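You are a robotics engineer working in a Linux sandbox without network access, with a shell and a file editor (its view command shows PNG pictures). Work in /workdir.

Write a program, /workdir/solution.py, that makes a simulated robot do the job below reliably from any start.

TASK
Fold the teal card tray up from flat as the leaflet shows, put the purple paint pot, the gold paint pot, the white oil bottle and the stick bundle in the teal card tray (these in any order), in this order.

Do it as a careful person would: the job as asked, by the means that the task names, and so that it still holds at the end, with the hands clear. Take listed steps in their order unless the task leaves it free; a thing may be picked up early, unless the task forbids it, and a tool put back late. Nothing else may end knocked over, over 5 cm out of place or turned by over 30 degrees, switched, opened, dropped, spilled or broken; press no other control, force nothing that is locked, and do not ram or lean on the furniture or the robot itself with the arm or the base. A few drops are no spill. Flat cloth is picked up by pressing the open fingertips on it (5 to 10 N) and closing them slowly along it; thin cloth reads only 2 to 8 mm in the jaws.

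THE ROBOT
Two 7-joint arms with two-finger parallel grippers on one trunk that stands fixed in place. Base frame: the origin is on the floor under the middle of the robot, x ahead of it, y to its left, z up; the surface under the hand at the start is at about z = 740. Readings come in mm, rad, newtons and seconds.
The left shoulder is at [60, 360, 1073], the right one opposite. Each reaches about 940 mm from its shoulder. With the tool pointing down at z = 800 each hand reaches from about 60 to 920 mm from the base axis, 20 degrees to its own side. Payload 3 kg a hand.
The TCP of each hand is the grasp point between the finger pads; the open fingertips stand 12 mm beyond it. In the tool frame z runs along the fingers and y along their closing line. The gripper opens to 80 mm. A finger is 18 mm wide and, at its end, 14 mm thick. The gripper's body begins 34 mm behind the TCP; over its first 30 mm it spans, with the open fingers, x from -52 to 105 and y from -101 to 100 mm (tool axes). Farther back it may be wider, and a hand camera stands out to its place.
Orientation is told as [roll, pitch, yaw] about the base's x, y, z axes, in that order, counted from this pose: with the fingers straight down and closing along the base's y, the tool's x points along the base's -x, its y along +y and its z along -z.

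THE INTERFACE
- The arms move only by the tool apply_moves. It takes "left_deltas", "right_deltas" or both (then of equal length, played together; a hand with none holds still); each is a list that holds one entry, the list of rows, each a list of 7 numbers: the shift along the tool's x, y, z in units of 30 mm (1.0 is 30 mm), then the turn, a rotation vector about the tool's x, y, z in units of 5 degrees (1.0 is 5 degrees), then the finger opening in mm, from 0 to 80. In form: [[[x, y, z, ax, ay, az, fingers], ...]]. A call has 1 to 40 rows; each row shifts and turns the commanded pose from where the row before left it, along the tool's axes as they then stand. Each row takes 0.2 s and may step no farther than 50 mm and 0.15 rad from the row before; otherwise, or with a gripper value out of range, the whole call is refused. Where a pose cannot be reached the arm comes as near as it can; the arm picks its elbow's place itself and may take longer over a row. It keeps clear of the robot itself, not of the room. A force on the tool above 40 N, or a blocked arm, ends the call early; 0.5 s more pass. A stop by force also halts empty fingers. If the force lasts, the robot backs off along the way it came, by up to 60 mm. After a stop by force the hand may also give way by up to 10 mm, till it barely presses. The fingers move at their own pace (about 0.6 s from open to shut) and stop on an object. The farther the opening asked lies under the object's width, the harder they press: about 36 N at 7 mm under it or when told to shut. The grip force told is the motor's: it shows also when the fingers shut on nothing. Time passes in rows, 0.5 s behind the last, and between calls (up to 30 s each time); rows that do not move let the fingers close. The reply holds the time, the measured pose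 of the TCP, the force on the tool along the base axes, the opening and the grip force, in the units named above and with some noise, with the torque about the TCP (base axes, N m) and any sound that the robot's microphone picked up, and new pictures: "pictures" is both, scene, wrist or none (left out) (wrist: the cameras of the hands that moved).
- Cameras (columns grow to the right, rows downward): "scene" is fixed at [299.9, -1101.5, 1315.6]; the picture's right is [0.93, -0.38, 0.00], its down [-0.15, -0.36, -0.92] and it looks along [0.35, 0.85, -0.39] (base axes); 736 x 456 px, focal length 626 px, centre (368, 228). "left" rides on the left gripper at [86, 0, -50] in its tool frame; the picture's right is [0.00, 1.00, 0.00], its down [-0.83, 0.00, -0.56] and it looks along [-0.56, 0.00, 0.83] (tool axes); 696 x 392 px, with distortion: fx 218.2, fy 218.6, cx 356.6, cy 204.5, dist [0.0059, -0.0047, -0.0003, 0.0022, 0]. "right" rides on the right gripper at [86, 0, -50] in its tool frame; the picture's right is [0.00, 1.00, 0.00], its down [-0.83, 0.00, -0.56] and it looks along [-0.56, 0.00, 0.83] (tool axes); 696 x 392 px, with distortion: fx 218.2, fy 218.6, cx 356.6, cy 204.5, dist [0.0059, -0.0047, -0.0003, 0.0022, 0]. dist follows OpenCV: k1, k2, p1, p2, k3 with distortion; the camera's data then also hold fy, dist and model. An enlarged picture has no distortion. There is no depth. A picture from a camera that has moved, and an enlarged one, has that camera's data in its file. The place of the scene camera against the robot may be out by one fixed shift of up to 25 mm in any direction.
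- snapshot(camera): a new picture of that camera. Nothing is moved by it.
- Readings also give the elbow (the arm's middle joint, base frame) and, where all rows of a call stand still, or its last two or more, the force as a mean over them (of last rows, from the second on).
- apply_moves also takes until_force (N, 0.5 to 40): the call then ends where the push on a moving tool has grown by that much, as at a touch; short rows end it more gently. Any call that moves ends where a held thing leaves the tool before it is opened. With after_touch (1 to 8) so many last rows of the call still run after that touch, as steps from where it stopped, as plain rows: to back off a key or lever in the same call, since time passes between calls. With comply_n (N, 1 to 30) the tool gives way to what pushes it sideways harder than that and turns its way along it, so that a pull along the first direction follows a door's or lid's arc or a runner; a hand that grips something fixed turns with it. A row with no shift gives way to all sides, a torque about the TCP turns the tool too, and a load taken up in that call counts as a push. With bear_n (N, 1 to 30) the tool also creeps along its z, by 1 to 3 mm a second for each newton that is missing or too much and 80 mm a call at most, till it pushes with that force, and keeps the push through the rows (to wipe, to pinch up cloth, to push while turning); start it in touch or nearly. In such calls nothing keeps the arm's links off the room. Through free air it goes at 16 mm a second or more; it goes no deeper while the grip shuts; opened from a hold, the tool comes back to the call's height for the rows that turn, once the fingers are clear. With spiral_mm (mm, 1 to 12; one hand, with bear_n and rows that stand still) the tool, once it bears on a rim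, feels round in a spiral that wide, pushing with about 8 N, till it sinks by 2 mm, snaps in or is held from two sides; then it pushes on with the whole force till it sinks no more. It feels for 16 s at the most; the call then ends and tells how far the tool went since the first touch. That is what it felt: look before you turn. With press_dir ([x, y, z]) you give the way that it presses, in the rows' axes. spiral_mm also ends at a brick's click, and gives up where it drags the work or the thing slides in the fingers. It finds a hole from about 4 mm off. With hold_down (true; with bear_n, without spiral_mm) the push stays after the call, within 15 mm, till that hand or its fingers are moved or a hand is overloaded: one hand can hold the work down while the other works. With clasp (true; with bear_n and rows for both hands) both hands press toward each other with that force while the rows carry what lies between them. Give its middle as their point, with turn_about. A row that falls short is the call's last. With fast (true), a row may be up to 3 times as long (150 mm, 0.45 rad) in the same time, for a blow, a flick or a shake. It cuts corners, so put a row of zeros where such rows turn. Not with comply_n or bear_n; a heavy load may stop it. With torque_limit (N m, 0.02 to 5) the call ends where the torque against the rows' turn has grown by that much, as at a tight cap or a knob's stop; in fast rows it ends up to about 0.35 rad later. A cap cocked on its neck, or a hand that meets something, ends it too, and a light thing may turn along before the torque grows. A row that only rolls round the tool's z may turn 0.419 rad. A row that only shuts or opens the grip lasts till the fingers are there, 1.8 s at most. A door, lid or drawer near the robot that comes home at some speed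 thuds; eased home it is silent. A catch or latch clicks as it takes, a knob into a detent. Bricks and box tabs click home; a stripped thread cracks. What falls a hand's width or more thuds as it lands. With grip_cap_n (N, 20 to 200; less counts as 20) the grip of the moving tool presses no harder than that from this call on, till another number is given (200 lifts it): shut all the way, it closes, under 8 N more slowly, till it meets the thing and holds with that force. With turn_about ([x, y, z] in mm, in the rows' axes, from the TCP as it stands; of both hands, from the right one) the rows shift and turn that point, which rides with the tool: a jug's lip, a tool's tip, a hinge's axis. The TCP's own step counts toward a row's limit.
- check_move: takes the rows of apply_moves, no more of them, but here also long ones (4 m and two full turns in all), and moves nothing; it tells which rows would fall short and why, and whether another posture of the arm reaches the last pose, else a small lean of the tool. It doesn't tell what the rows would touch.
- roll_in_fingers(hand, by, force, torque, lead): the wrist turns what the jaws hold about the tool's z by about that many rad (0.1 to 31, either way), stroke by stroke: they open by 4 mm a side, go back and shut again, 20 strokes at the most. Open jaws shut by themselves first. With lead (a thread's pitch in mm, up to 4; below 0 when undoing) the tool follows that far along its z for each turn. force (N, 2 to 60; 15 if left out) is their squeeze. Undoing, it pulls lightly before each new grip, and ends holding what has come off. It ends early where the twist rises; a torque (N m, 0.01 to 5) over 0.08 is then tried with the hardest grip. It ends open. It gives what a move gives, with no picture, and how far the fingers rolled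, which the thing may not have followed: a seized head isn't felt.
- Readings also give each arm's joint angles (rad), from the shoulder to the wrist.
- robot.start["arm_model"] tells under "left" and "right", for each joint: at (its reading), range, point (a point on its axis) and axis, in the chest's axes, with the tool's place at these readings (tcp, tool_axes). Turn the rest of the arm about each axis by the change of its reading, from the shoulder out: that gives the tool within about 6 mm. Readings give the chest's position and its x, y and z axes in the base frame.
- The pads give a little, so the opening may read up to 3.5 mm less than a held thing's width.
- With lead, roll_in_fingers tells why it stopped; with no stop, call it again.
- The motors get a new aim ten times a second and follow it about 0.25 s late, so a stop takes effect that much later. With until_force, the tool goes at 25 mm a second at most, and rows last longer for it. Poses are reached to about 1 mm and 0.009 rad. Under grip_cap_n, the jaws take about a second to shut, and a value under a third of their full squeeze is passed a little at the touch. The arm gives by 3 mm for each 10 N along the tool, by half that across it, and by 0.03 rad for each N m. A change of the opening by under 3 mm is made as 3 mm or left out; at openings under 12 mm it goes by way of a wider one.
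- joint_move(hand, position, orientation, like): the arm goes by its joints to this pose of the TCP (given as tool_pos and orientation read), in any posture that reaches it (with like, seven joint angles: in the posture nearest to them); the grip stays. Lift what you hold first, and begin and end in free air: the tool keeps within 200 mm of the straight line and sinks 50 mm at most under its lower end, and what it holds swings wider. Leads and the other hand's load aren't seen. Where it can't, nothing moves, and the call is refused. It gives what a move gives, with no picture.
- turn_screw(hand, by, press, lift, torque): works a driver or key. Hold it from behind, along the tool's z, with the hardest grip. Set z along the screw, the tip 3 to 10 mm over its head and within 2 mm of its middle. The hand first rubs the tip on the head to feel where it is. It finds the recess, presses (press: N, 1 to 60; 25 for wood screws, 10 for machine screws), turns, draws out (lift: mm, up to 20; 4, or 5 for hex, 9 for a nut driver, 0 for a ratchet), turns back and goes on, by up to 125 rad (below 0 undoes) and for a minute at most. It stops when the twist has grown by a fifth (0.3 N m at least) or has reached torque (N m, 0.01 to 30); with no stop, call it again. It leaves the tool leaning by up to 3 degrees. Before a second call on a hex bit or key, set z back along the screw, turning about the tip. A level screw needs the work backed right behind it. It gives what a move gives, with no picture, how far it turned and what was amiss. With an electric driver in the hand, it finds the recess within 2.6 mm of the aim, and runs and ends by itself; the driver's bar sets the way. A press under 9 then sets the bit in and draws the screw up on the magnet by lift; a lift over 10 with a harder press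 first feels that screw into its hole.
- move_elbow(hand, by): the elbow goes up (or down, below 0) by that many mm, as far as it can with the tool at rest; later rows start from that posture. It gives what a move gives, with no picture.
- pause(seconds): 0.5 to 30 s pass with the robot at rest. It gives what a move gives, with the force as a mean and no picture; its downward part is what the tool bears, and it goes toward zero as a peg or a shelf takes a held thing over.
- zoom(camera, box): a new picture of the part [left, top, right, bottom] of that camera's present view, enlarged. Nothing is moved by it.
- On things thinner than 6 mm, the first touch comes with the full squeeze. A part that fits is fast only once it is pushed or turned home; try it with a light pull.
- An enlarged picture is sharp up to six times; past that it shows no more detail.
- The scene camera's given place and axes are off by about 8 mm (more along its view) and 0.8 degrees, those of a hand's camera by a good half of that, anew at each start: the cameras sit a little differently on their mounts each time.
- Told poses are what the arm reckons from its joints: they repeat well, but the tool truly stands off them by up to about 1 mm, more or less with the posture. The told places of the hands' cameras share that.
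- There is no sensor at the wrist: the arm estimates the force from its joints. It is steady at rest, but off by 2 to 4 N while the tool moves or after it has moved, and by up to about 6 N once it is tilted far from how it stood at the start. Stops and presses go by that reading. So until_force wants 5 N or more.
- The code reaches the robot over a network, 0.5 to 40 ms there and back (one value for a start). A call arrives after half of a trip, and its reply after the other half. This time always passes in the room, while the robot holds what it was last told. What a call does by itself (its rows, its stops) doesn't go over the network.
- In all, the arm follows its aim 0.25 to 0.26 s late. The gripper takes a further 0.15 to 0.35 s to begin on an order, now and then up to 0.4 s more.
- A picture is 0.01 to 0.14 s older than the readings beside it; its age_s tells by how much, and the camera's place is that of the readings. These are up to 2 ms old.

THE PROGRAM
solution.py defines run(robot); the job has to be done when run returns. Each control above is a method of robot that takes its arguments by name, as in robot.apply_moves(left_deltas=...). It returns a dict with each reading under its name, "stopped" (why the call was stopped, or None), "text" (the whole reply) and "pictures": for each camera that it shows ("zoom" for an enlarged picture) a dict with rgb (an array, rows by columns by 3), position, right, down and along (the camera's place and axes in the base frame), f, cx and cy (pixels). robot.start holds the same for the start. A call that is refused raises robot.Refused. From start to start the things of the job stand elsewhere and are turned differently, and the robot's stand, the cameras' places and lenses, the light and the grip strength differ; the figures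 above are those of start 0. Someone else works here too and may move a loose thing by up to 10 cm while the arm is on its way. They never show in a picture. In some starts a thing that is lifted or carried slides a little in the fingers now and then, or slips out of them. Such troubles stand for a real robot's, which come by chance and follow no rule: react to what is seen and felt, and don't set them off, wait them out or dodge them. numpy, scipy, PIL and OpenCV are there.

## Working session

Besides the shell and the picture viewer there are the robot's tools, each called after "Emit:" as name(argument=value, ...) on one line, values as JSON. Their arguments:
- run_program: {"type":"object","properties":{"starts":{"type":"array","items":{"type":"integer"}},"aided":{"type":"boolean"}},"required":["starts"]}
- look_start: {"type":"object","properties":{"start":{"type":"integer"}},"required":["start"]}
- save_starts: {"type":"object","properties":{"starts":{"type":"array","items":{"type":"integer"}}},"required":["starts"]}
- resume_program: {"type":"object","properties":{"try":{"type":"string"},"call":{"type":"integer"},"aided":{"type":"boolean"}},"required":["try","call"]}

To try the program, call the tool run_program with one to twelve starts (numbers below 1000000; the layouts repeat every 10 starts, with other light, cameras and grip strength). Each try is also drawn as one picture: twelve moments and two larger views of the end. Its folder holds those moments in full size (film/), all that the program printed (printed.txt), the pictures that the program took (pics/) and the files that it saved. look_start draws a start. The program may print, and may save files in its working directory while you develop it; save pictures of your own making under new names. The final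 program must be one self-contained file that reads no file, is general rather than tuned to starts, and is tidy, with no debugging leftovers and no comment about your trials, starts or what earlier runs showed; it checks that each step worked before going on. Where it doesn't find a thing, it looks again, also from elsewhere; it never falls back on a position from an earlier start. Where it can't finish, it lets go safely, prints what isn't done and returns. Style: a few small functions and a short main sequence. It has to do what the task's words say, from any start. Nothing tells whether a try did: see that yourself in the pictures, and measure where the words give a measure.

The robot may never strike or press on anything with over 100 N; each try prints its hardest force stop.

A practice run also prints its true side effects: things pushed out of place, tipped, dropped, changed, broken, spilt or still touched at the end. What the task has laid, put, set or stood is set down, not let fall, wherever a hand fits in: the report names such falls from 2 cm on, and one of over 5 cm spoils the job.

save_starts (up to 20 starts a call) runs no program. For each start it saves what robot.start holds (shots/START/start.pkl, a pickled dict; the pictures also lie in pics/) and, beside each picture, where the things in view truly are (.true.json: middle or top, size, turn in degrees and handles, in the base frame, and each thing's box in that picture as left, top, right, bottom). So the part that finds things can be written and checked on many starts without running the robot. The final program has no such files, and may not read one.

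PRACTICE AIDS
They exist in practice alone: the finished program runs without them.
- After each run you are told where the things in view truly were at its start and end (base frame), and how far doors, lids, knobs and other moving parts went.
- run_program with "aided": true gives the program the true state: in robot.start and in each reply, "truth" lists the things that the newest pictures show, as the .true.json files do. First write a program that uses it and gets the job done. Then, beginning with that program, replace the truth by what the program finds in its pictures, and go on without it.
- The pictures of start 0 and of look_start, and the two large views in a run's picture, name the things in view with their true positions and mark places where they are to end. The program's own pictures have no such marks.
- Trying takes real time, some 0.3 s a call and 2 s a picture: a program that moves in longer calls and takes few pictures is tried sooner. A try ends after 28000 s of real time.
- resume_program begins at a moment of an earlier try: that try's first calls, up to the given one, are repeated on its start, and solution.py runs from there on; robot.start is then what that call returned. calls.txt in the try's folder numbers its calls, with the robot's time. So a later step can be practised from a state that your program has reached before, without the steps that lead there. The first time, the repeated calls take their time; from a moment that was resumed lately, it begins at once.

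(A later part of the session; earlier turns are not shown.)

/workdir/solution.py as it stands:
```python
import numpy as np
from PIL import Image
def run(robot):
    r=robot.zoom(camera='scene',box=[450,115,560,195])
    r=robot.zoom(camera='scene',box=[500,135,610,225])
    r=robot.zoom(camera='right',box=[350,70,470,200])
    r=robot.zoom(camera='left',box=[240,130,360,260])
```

View /workdir/pics/all_scene.png

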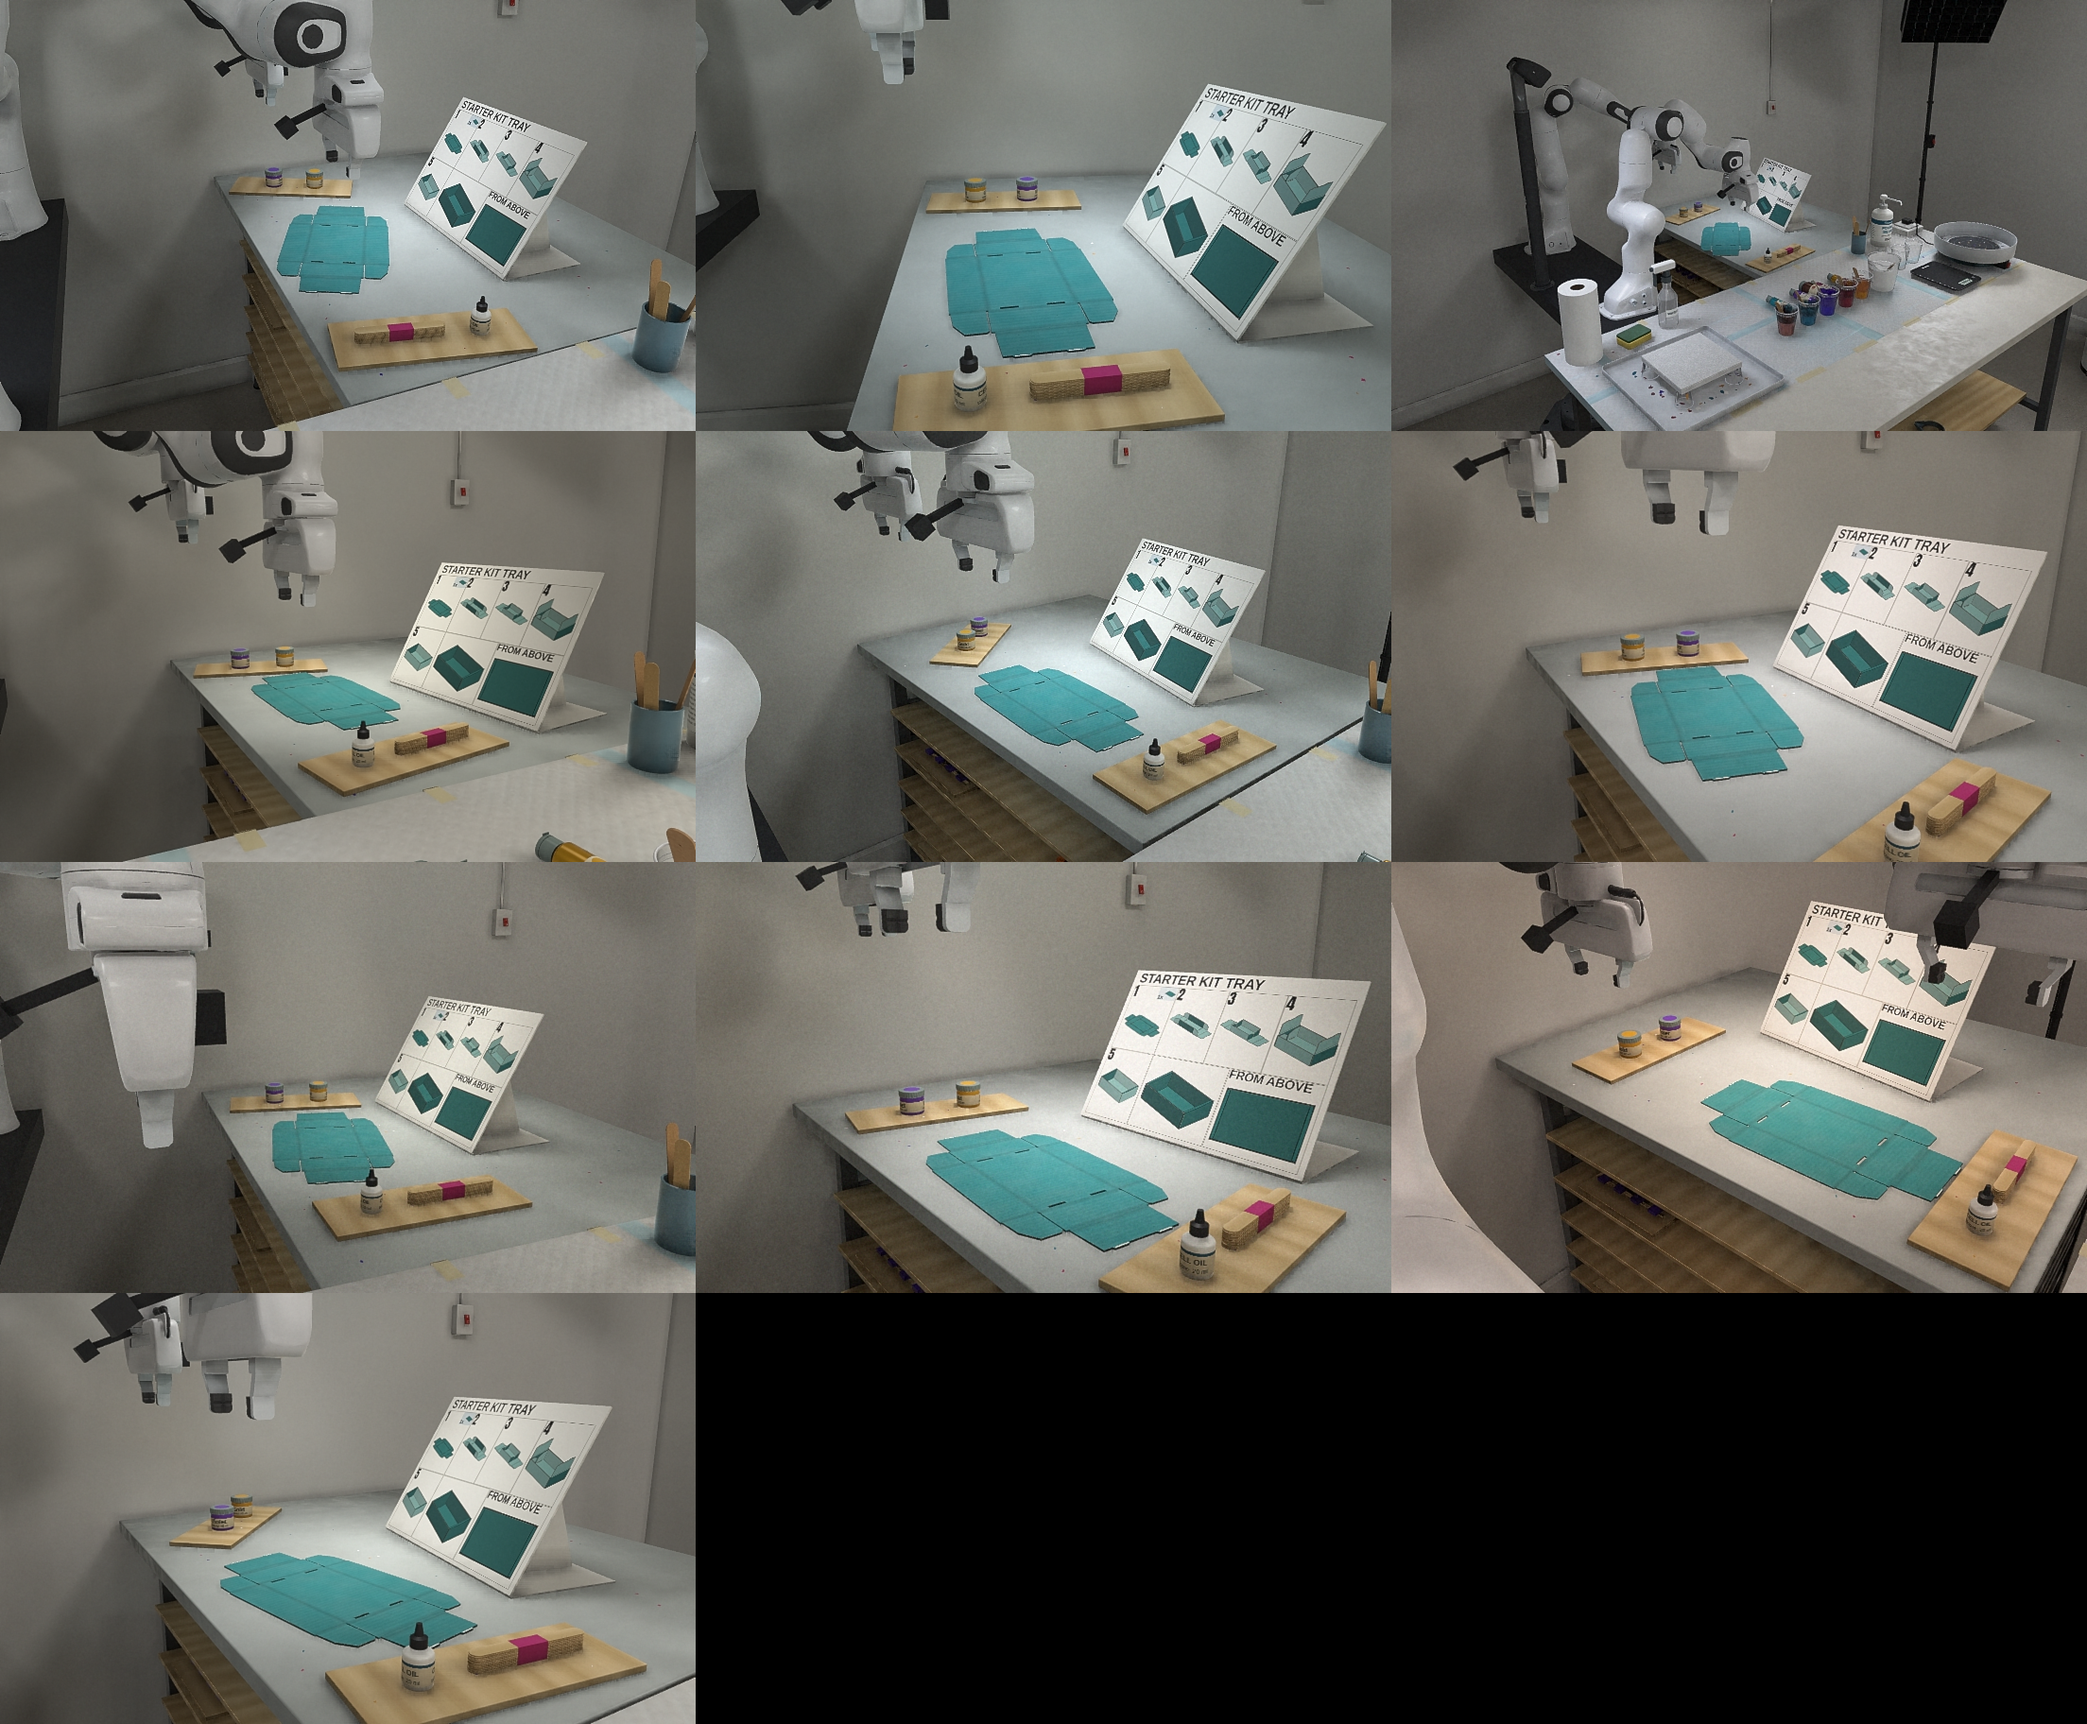

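View /workdir/pics/all_wrist.png

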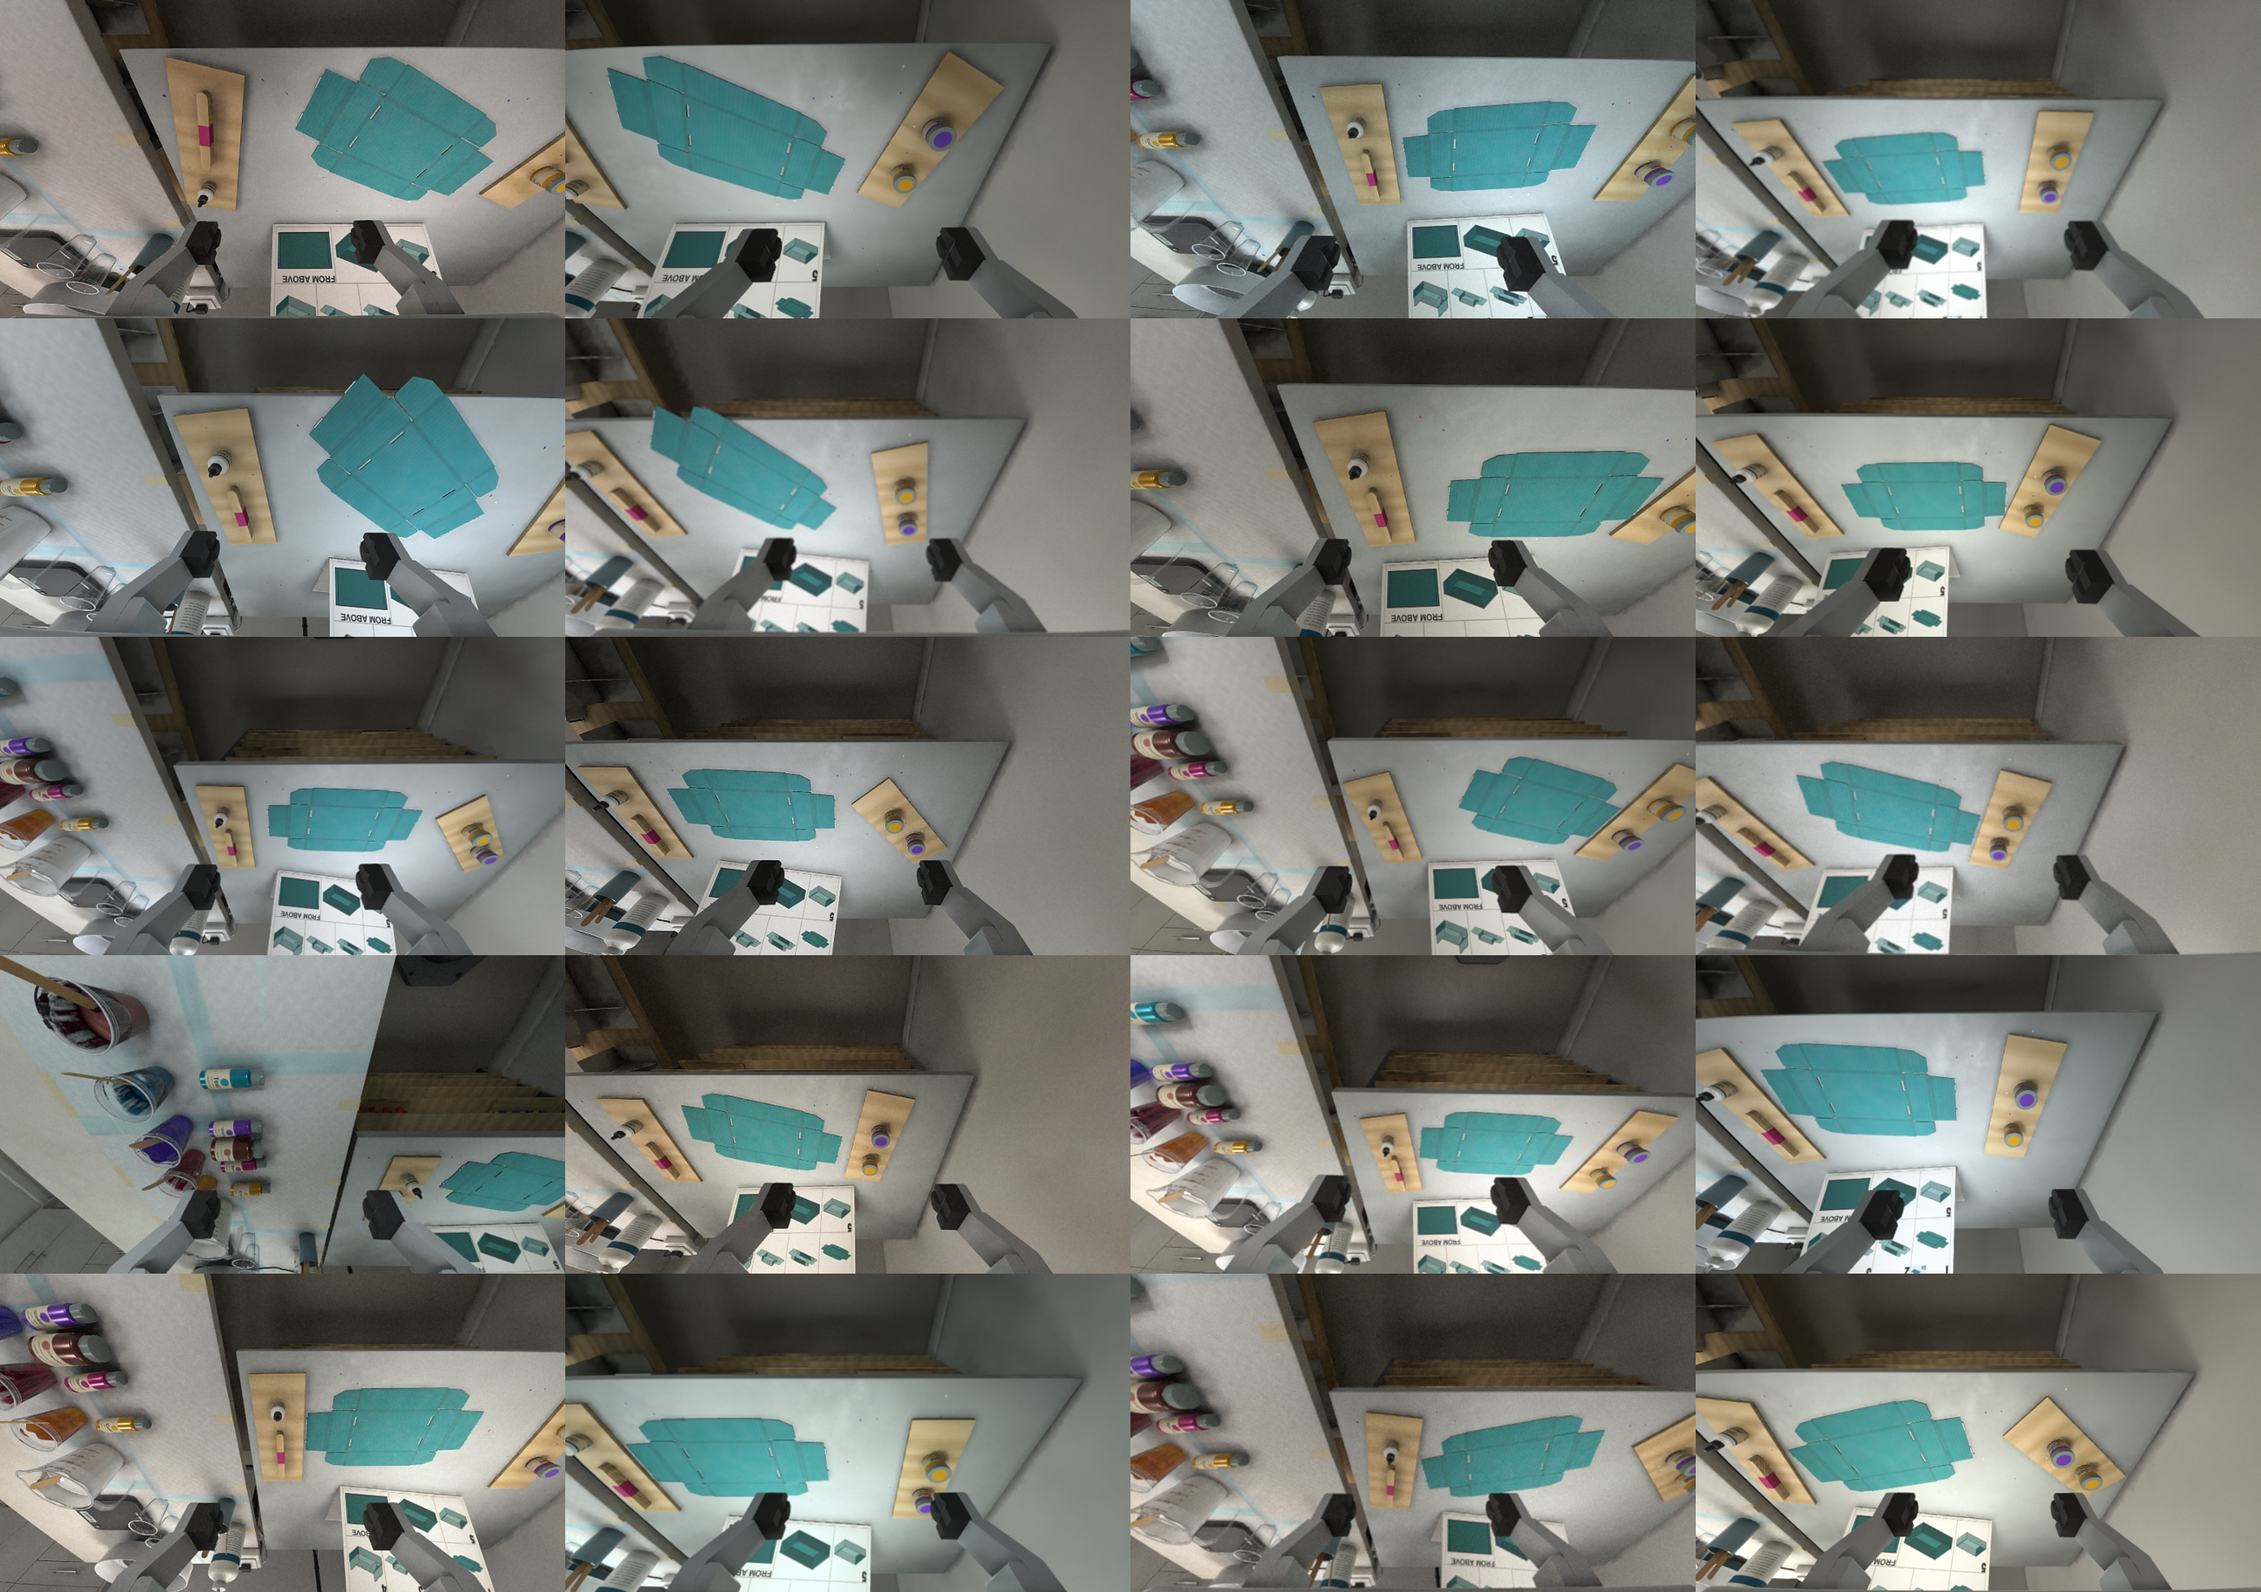

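```bash
cd /workdir; python3 -c "
from PIL import Image
W=Image.new('RGB',(736*2,456+392))
for i in range(4):
    W.paste(Image.open(f'runs/003_start0/pics/00{i+1}_zoom.png'),((i%2)*736,(i//2)*456))
W.save('pics/a.png')
import json,pickle,numpy as np
# parts in the blank frame
for i in range(10):
    T={}
    for c in ('scene','left','right'):
        for t in json.load(open(f'shots/{i}/pics/000_{c}.true.json'))['things']: T[t['name']]=t
    tr=T['teal card tray']; a=np.radians(tr['yaw']); R=np.array([[np.cos(a),np.sin(a),0],[-np.sin(a),np.cos(a),0],[0,0,1]]); c=np.array(tr['centre'])
    if i in (1,3,8,7,9):
      for n,t in sorted(T.items()):
        if 'pivot' in t and 'tray' in n: print(i,n[15:],'c',(R@(t['centre']-c)).round(0),'p',(R@(t['pivot']-c)).round(0),'ax',(R@t['axis']).round(1),[(R@(h-c)).round(0) for h in t.get('handles',[])],t['shut_open'])
"
```

```text
1 back wall c [-1. 88.  0.] p [-1. 62.  0.] ax [1. 0. 0.] [] [90.0, 0.0]
1 left back ear c [-122.   86.    0.] p [-95.  88.   0.] ax [-0.  1.  0.] [array([-145.,   81.,    0.])] [90.0, 0.0]
1 left front ear c [-121.  -88.    0.] p [-94. -90.   0.] ax [-0.  1.  0.] [array([-143.,  -84.,    0.])] [90.0, 0.0]
1 left inner wall c [-185.   -1.    0.] p [-158.   -1.    0.] ax [-0.  1.  0.] [array([-203.,   -2.,    0.])] [90.0, 0.0]
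1 left outer wall c [-125.   -1.    0.] p [-98.  -0.   0.] ax [-0.  1.  0.] [] [90.0, 0.0]
1 left wall top c [-154.   -1.    0.] p [-151.   -1.    0.] ax [-0.  1.  0.] [] [90.0, 0.0]
1 right back ear c [121.  88.   0.] p [94. 90.  0.] ax [ 0. -1.  0.] [array([144.,  84.,   0.])] [90.0, 0.0]
1 right inner wall c [185.   2.   0.] p [159.   2.   0.] ax [ 0. -1.  0.] [array([203.,   2.,   0.])] [90.0, 0.0]
1 right wall top c [154.   1.   0.] p [151.   1.   0.] ax [ 0. -1.  0.] [] [90.0, 0.0]
3 front wall c [  0. -88.   0.] p [  1. -61.   0.] ax [-1. -0.  0.] [] [90.0, 0.0]
3 left front ear c [-122.  -88.    0.] p [-95. -89.   0.] ax [-0.  1.  0.] [array([-143.,  -84.,    0.])] [90.0, 0.0]
3 left inner wall c [-184.   -1.    0.] p [-158.   -1.    0.] ax [-0.  1.  0.] [array([-202.,   -1.,    0.])] [90.0, 0.0]
3 left wall top c [-155.   -1.    0.] p [-151.   -1.    0.] ax [-0.  1.  0.] [] [90.0, 0.0]
3 right back ear c [122.  88.   0.] p [95. 89.  0.] ax [ 0. -1.  0.] [array([143.,  84.,   0.])] [90.0, 0.0]
3 right front ear c [123. -86.   0.] p [ 95. -88.   0.] ax [ 0. -1.  0.] [array([146., -82.,   0.])] [90.0, 0.0]
3 right inner wall c [184.   2.   0.] p [158.   1.   0.] ax [ 0. -1.  0.] [array([202.,   1.,   0.])] [90.0, 0.0]
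3 right outer wall c [125.   1.   0.] p [98.  1.  0.] ax [ 0. -1.  0.] [] [90.0, 0.0]
3 right wall top c [155.   1.   0.] p [151.   1.   0.] ax [ 0. -1.  0.] [] [90.0, 0.0]
7 front wall c [ -0. -89.   0.] p [  0. -62.   0.] ax [-1. -0.  0.] [] [90.0, 0.0]
7 left back ear c [-122.   87.    0.] p [-95.  88.   0.] ax [-0.  1.  0.] [array([-145.,   83.,    0.])] [90.0, 0.0]
7 left front ear c [-122.  -86.    0.] p [-94. -89.   0.] ax [-0.  1.  0.] [array([-145.,  -83.,    0.])] [90.0, 0.0]
7 left inner wall c [-184.    0.    0.] p [-158.   -0.    0.] ax [-0.  1.  0.] [array([-202.,    0.,    0.])] [90.0, 0.0]
7 left outer wall c [-125.   -1.    0.] p [-98.  -0.   0.] ax [-0.  1.  0.] [] [90.0, 0.0]
7 left wall top c [-154.   -0.    0.] p [-151.    0.    0.] ax [-0.  1.  0.] [] [90.0, 0.0]
7 right front ear c [122. -88.   0.] p [ 95. -89.   0.] ax [ 0. -1.  0.] [array([145., -84.,   0.])] [90.0, 0.0]
7 right inner wall c [184.  -1.   0.] p [158.  -1.   0.] ax [ 0. -1.  0.] [array([202.,  -1.,   0.])] [90.0, 0.0]
7 right wall top c [155.  -1.   0.] p [151.  -1.   0.] ax [ 0. -1.  0.] [] [90.0, 0.0]
8 front wall c [ -0. -88.   0.] p [ -0. -61.   0.] ax [-1. -0.  0.] [] [90.0, 0.0]
8 left front ear c [-122.  -87.    0.] p [-95. -89.   0.] ax [-0.  1.  0.] [array([-144.,  -83.,    0.])] [90.0, 0.0]
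8 left inner wall c [-185.   -1.    0.] p [-159.   -1.    0.] ax [-0.  1.  0.] [array([-203.,   -1.,    0.])] [90.0, 0.0]
8 left outer wall c [-125.   -1.    0.] p [-99.   0.   0.] ax [-0.  1.  0.] [] [90.0, 0.0]
8 left wall top c [-155.   -1.    0.] p [-152.   -1.    0.] ax [-0.  1.  0.] [] [90.0, 0.0]
8 right front ear c [122. -85.   0.] p [ 95. -88.   0.] ax [ 0. -1.  0.] [array([145., -81.,   0.])] [90.0, 0.0]
8 right inner wall c [184.   2.   0.] p [158.   2.   0.] ax [ 0. -1.  0.] [array([202.,   2.,   0.])] [90.0, 0.0]
8 right wall top c [154.   2.   0.] p [151.   2.   0.] ax [ 0. -1.  0.] [] [90.0, 0.0]
9 back wall c [ 0. 88.  0.] p [ 1. 61.  0.] ax [1. 0. 0.] [] [90.0, 0.0]
9 left back ear c [-122.   87.    0.] p [-94.  90.   0.] ax [-0.  1.  0.] [array([-144.,   84.,    0.])] [90.0, 0.0]
9 left inner wall c [-184.    0.    0.] p [-157.    1.    0.] ax [-0.  1.  0.] [array([-202.,    1.,    0.])] [90.0, 0.0]
9 left wall top c [-154.    0.    0.] p [-151.    0.    0.] ax [-0.  1.  0.] [] [90.0, 0.0]
9 right back ear c [123.  86.   0.] p [96. 89.  0.] ax [ 0. -1.  0.] [array([145.,  83.,   0.])] [90.0, 0.0]
9 right front ear c [123. -87.   0.] p [ 95. -89.   0.] ax [ 0. -1.  0.] [array([145., -83.,   0.])] [90.0, 0.0]
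9 right inner wall c [185.  -0.   0.] p [158.   0.   0.] ax [ 0. -1.  0.] [array([202.,  -0.,   0.])] [90.0, 0.0]
9 right outer wall c [126.  -0.   0.] p [99. -1.  0.] ax [ 0. -1.  0.] [] [90.0, 0.0]
9 right wall top c [155.  -0.   0.] p [151.  -0.   0.] ax [ 0. -1.  0.] [] [90.0, 0.0]
```

View /workdir/pics/a.png

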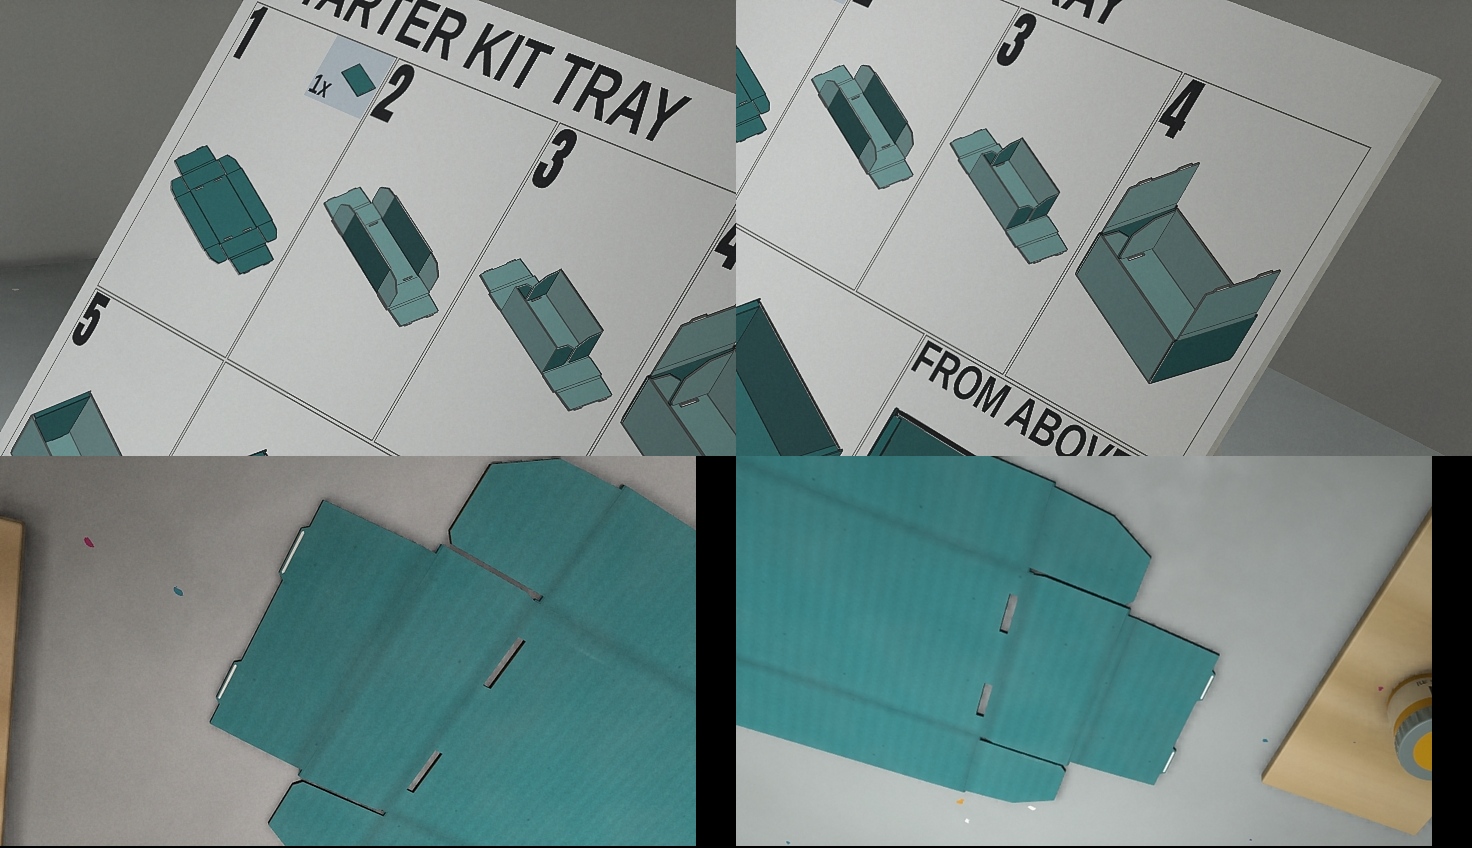

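```bash
mkdir -p /workdir/dev; cd /workdir/dev; cat > lib.py <<'E'
import numpy as np, cv2
from scipy.spatial.transform import Rotation as Rot
np.set_printoptions(precision=1,suppress=True,linewidth=160)
R0=np.diag([-1.,1,-1])
def unit(v):
    v=np.asarray(v,float); return v/np.linalg.norm(v)
def rot(axis,deg): return Rot.from_rotvec(unit(axis)*np.radians(deg)).as_matrix()
def frame(z,y):
    z=unit(z); y=np.asarray(y,float); y=unit(y-z*(y@z)); return np.column_stack([np.cross(y,z),y,z])
class Bot:
    def __init__(s,robot):
        s.r=robot; s.last=robot.start; s.cmd={}; s.g={}; s.T={}
        s.take(robot.start)
        for h in('left','right'): s.sync(h); s.g[h]=min(80,s.last[h+'_width'])
    def take(s,r):
        if 'left_tool_pos' in r: s.last=r
        s.seen={t['name'].replace('teal card tray ',''):t for t in r.get('truth',[]) or []}
        s.T.update(s.seen)
        return r
    def pose(s,h): return np.array(s.last[h+'_tool_pos'],float),Rot.from_euler('xyz',s.last[h+'_orientation']).as_matrix()@R0
    def sync(s,h): s.cmd[h]=s.pose(h)
    def F(s,h): return np.array(s.last[h+'_ft_force'])
    def go(s,left=None,right=None,step=30,turn=0.12,still=0,quiet=False,**kw):
        """each: list of (p,R,g) waypoints; None entries keep the last"""
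        W={h:(w if isinstance(w,list) else [w]) for h,w in(('left',left),('right',right)) if w is not None}
        n=max(len(w) for w in W.values()); rows={h:[] for h in W}; cur={h:s.cmd[h] for h in W}
        for i in range(n):
            seg={}
            for h,w in W.items():
                p,R,g=(tuple(w[i])+(None,None))[:3] if i<len(w) else (None,None,None)
                p=cur[h][0] if p is None else np.array(p,float); R=cur[h][1] if R is None else R
                if g is not None: s.g[h]=g
                seg[h]=(p,R,Rot.from_matrix(cur[h][1].T@R).as_rotvec())
            k=max(1,*[int(np.ceil(max(np.linalg.norm(p-cur[h][0])/step,np.linalg.norm(w)/turn)-1e-6)) for h,(p,R,w) in seg.items()])
            for h,(p,R,w) in seg.items():
                p0,Ra=cur[h]
                for j in range(k):
                    Rj=Ra@Rot.from_rotvec(w*j/k).as_matrix()
                    rows[h].append([*(Rj.T@(p-p0)/k/30),*(np.degrees(w/k)/5),float(s.g[h])])
                cur[h]=(p,R)
        for h in W: rows[h]+=[[0]*6+[float(s.g[h])]]*still
        N=len(next(iter(rows.values())))
        for a in range(0,N,40):
            k2=dict(kw)
            if a+40<N: k2.pop('pictures',None)
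            r=s.take(s.r.apply_moves(**{h+'_deltas':[[[float(x) for x in q] for q in rows[h][a:a+40]]] for h in W},**k2))
            if r['stopped']: break
        for h in W:
            s.cmd[h]=cur[h]
            err=s.pose(h)[0]-cur[h][0]
            if not quiet: print(f"  {h[0]} t{r['t']:.0f} p{s.pose(h)[0]} err{err} F{s.F(h)} w{r[h+'_width']}",('STOP '+str(r['stopped'])) if r['stopped'] else '',s.extra(r))
            if r['stopped'] or 'bear_n' in kw or 'comply_n' in kw: s.sync(h)
        return r
    def extra(s,r):
        return ' | '.join(l for l in r['text'].split('\n') if not l.startswith(('t:','left_','right_','chest')) and l.strip())[:300]
    def look(s,cam='scene',box=None):
        r=s.take(s.r.snapshot(camera=cam) if box is None else s.r.zoom(camera=cam,box=box))
        return r
    def angles(s,label='',cams=('scene',)):
        seen={}
        for c in cams: s.look(c); seen.update(s.seen)
        t=seen.get('teal card tray')
        print(label,'tray',t and (t['centre'],t['yaw'],t['tilt']),{n:t['now'] for n,t in sorted(seen.items()) if 'now' in t and 'lid' not in n})
E
cat > kin.py <<'E'
import pickle,numpy as np
from scipy.spatial.transform import Rotation as Rot
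from scipy.optimize import least_squares
S=pickle.load(open('/workdir/shots/0/start.pkl','rb')); M=S['arm_model']
def fk(h,q,pts=False):
    m=M[h]; R=np.eye(3); t=np.zeros(3); P=[]
    for i in range(7):
        P.append(R@m['point'][i]+t+[0,0,1073])
        Ri=Rot.from_rotvec(np.array(m['axis'][i])*(q[i]-m['at'][i])).as_matrix(); p=np.array(m['point'][i])
        t=t+R@(p-Ri@p); R=R@Ri
    out=(R@m['tcp']+t+[0,0,1073],R@np.array(m['tool_axes']).T)
    return out+(np.array(P),) if pts else out
def ik(h,p,R,q0=None):
    m=M[h]; lo,hi=np.array(m['range']).T; q0=np.array(m['at'] if q0 is None else q0)
    def f(q):
        a,B=fk(h,q); return np.r_[a-p,300*Rot.from_matrix(B@R.T).as_rotvec(),0.5*(q-q0)]
    r=least_squares(f,np.clip(q0,lo+.03,hi-.03),bounds=(lo+.02,hi-.02),max_nfev=60)
    return r.x,np.linalg.norm(r.fun[:6])
E
cat > t0.py <<'E'
import pickle,numpy as np,cv2
def topview(pic,z=741,x0=480,x1=1100,y0=-560,y1=560,s=1):
    X,Y=np.meshgrid(np.arange(x1,x0,-1/s),np.arange(y1,y0,-1/s),indexing='ij')
    P=np.stack([X,Y,np.full_like(X,z)],-1)-pic['position']
    d=P@pic['along']; a=P@pic['right']/d; b=P@pic['down']/d
    if 'dist' in pic:
        k1,k2,p1,p2,k3=pic['dist']; r=a*a+b*b; k=1+k1*r+k2*r*r+k3*r**3
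        a,b=a*k+2*p1*a*b+p2*(r+2*a*a),b*k+p1*(r+2*b*b)+2*p2*a*b
    return cv2.remap(np.asarray(pic['rgb']),(a*pic['f']+pic['cx']).astype('f4'),(b*pic.get('fy',pic['f'])+pic['cy']).astype('f4'),cv2.INTER_LINEAR)
if __name__=='__main__':
  from PIL import Image
  ims=[]
  for i in range(10):
    s=pickle.load(open(f'/workdir/shots/{i}/start.pkl','rb'))
    if i==0: print({k:v for k,v in s['pictures']['left'].items() if k!='rgb'})
    im=topview(s['pictures']['left'],s=.6)
    for x in range(500,1100,100): cv2.line(im,(0,int((1100-x)*.6)),(2000,int((1100-x)*.6)),(255,0,0),1); cv2.putText(im,str(x),(0,int((1100-x)*.6)),0,.4,(255,255,0))
    for y in range(-400,500,200): cv2.line(im,(int((560-y)*.6),0),(int((560-y)*.6),999),(255,0,0),1)
    ims.append(im)
  ims+=[im*0]*2
  Image.fromarray(np.vstack([np.hstack(ims[i:i+3]) for i in range(0,12,3)])).save('/workdir/pics/a.png')
E
python3 t0.py
```

```text
{'position': array([ 545.1,  232. , 1072.6]), 'right': array([ 0.001 ,  1.    , -0.0022]), 'down': array([8.269e-01, 4.000e-04, 5.624e-01]), 'along': array([ 0.5624, -0.0023, -0.8269]), 'f': 218.2, 'cx': 356.6, 'cy': 204.5, 'fy': 218.6, 'dist': array([ 0.0059, -0.0047, -0.0003,  0.0022,  0.    ]), 'model': 'radial', 'age_s': 0.038}
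```

View /workdir/pics/a.png

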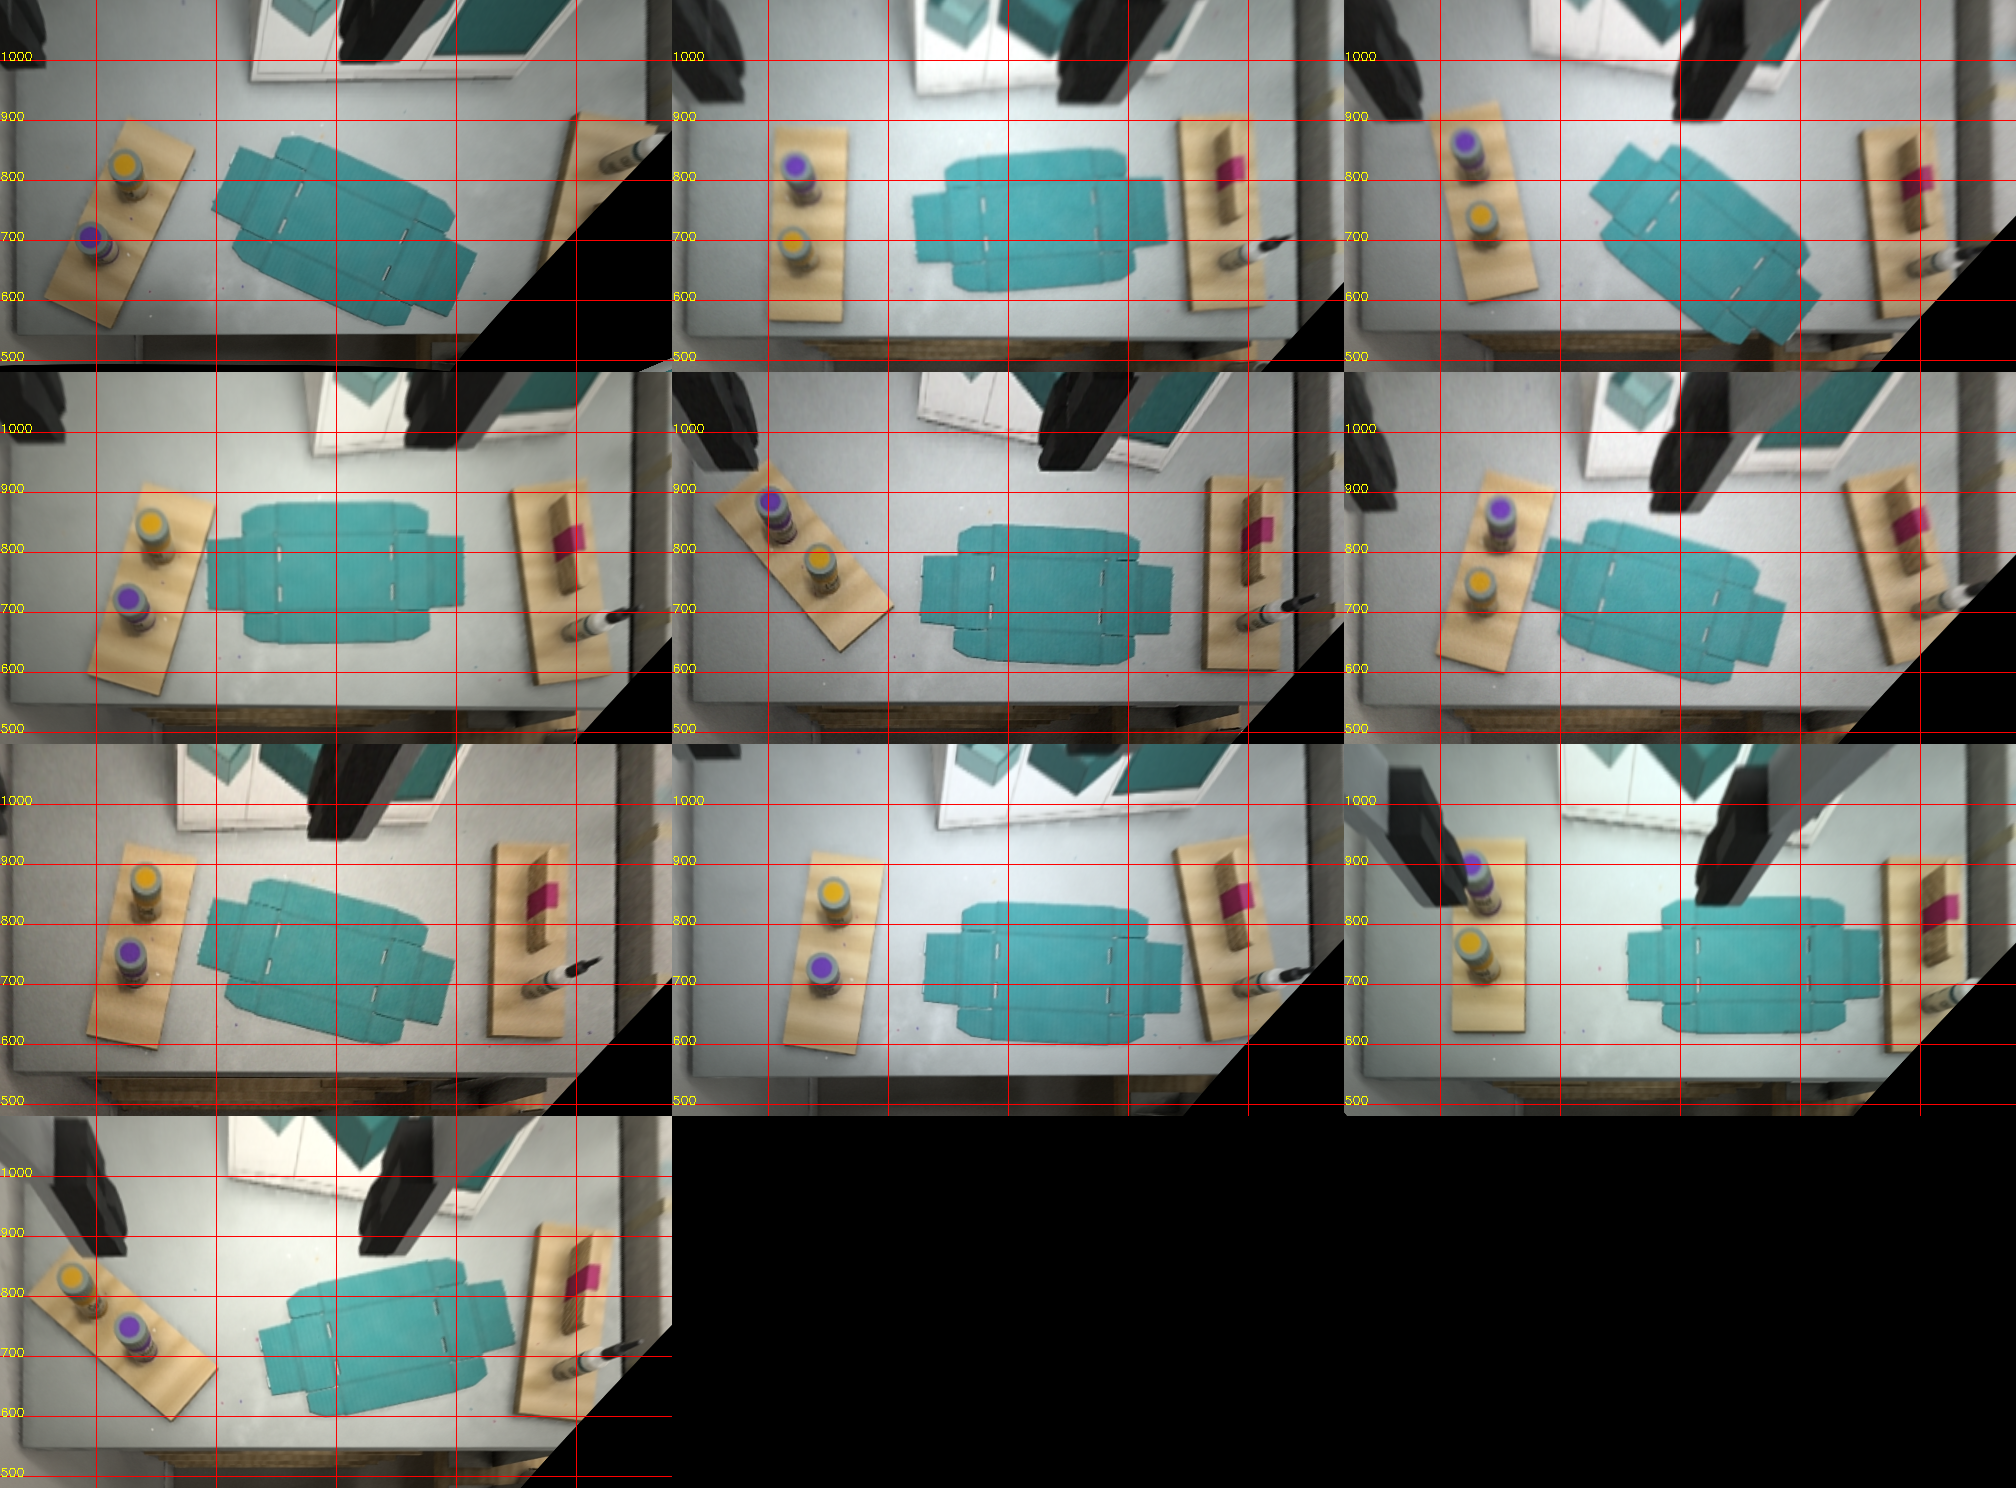

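```bash
cd /workdir/dev; cat > mk <<'E'
#!/bin/bash
cd /workdir/dev; cat "$@" > ../solution.py; python3 -m py_compile ../solution.py
E
chmod +x mk; cat > e1.py <<'E'
def run(robot):
    b=Bot(robot)
    D=R0
    # left camera looks at right fingers
    b.go(left=([560,150,950],D,80),right=([600,-200,950],D,30))
    Rl=rot([0,0,1],-90)@rot([0,1,0],-45)@D
    b.go(left=([600,-20,930],Rl,80),right=([600,-150,900],D,30),still=2)
    def zoomat(cam,p,half=45):
        pic=b.look(cam)['pictures'][cam]; d=np.array(p)-pic['position']; u=pic['cx']+pic['f']*(d@pic['right'])/(d@pic['along']); v=pic['cy']+pic['f']*(d@pic['down'])/(d@pic['along'])
        print(u,v,pic['position'],pic['along'])
        b.look(cam,[int(u-half*1.7),int(v-half),int(u+half*1.7),int(v+half)])
    zoomat('left',[600,-150,905])
    b.go(right=([600,-190,900],rot([0,0,1],90)@D,30),still=2)
    zoomat('left',[600,-190,905])
    zoomat('scene',[600,-190,940],110)
    b.go(right=([600,-190,900],D,0),still=2)
    zoomat('scene',[600,-190,900],40)
    b.go(left=([600,200,930],D,0))
    # touch table
    b.go(right=([575,-100,765],D,0),still=2)
    for z in (756,754,753,752,751,750,749,748): r=b.go(right=([575,-100,z],D,0),still=2)
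    for i in range(3): b.go(right=(None,),still=2)
    print(r['text'])
    b.go(right=([575,-100,800],D,0),still=2)
E
./mk lib.py e1.py
```

```text
(no output)
```

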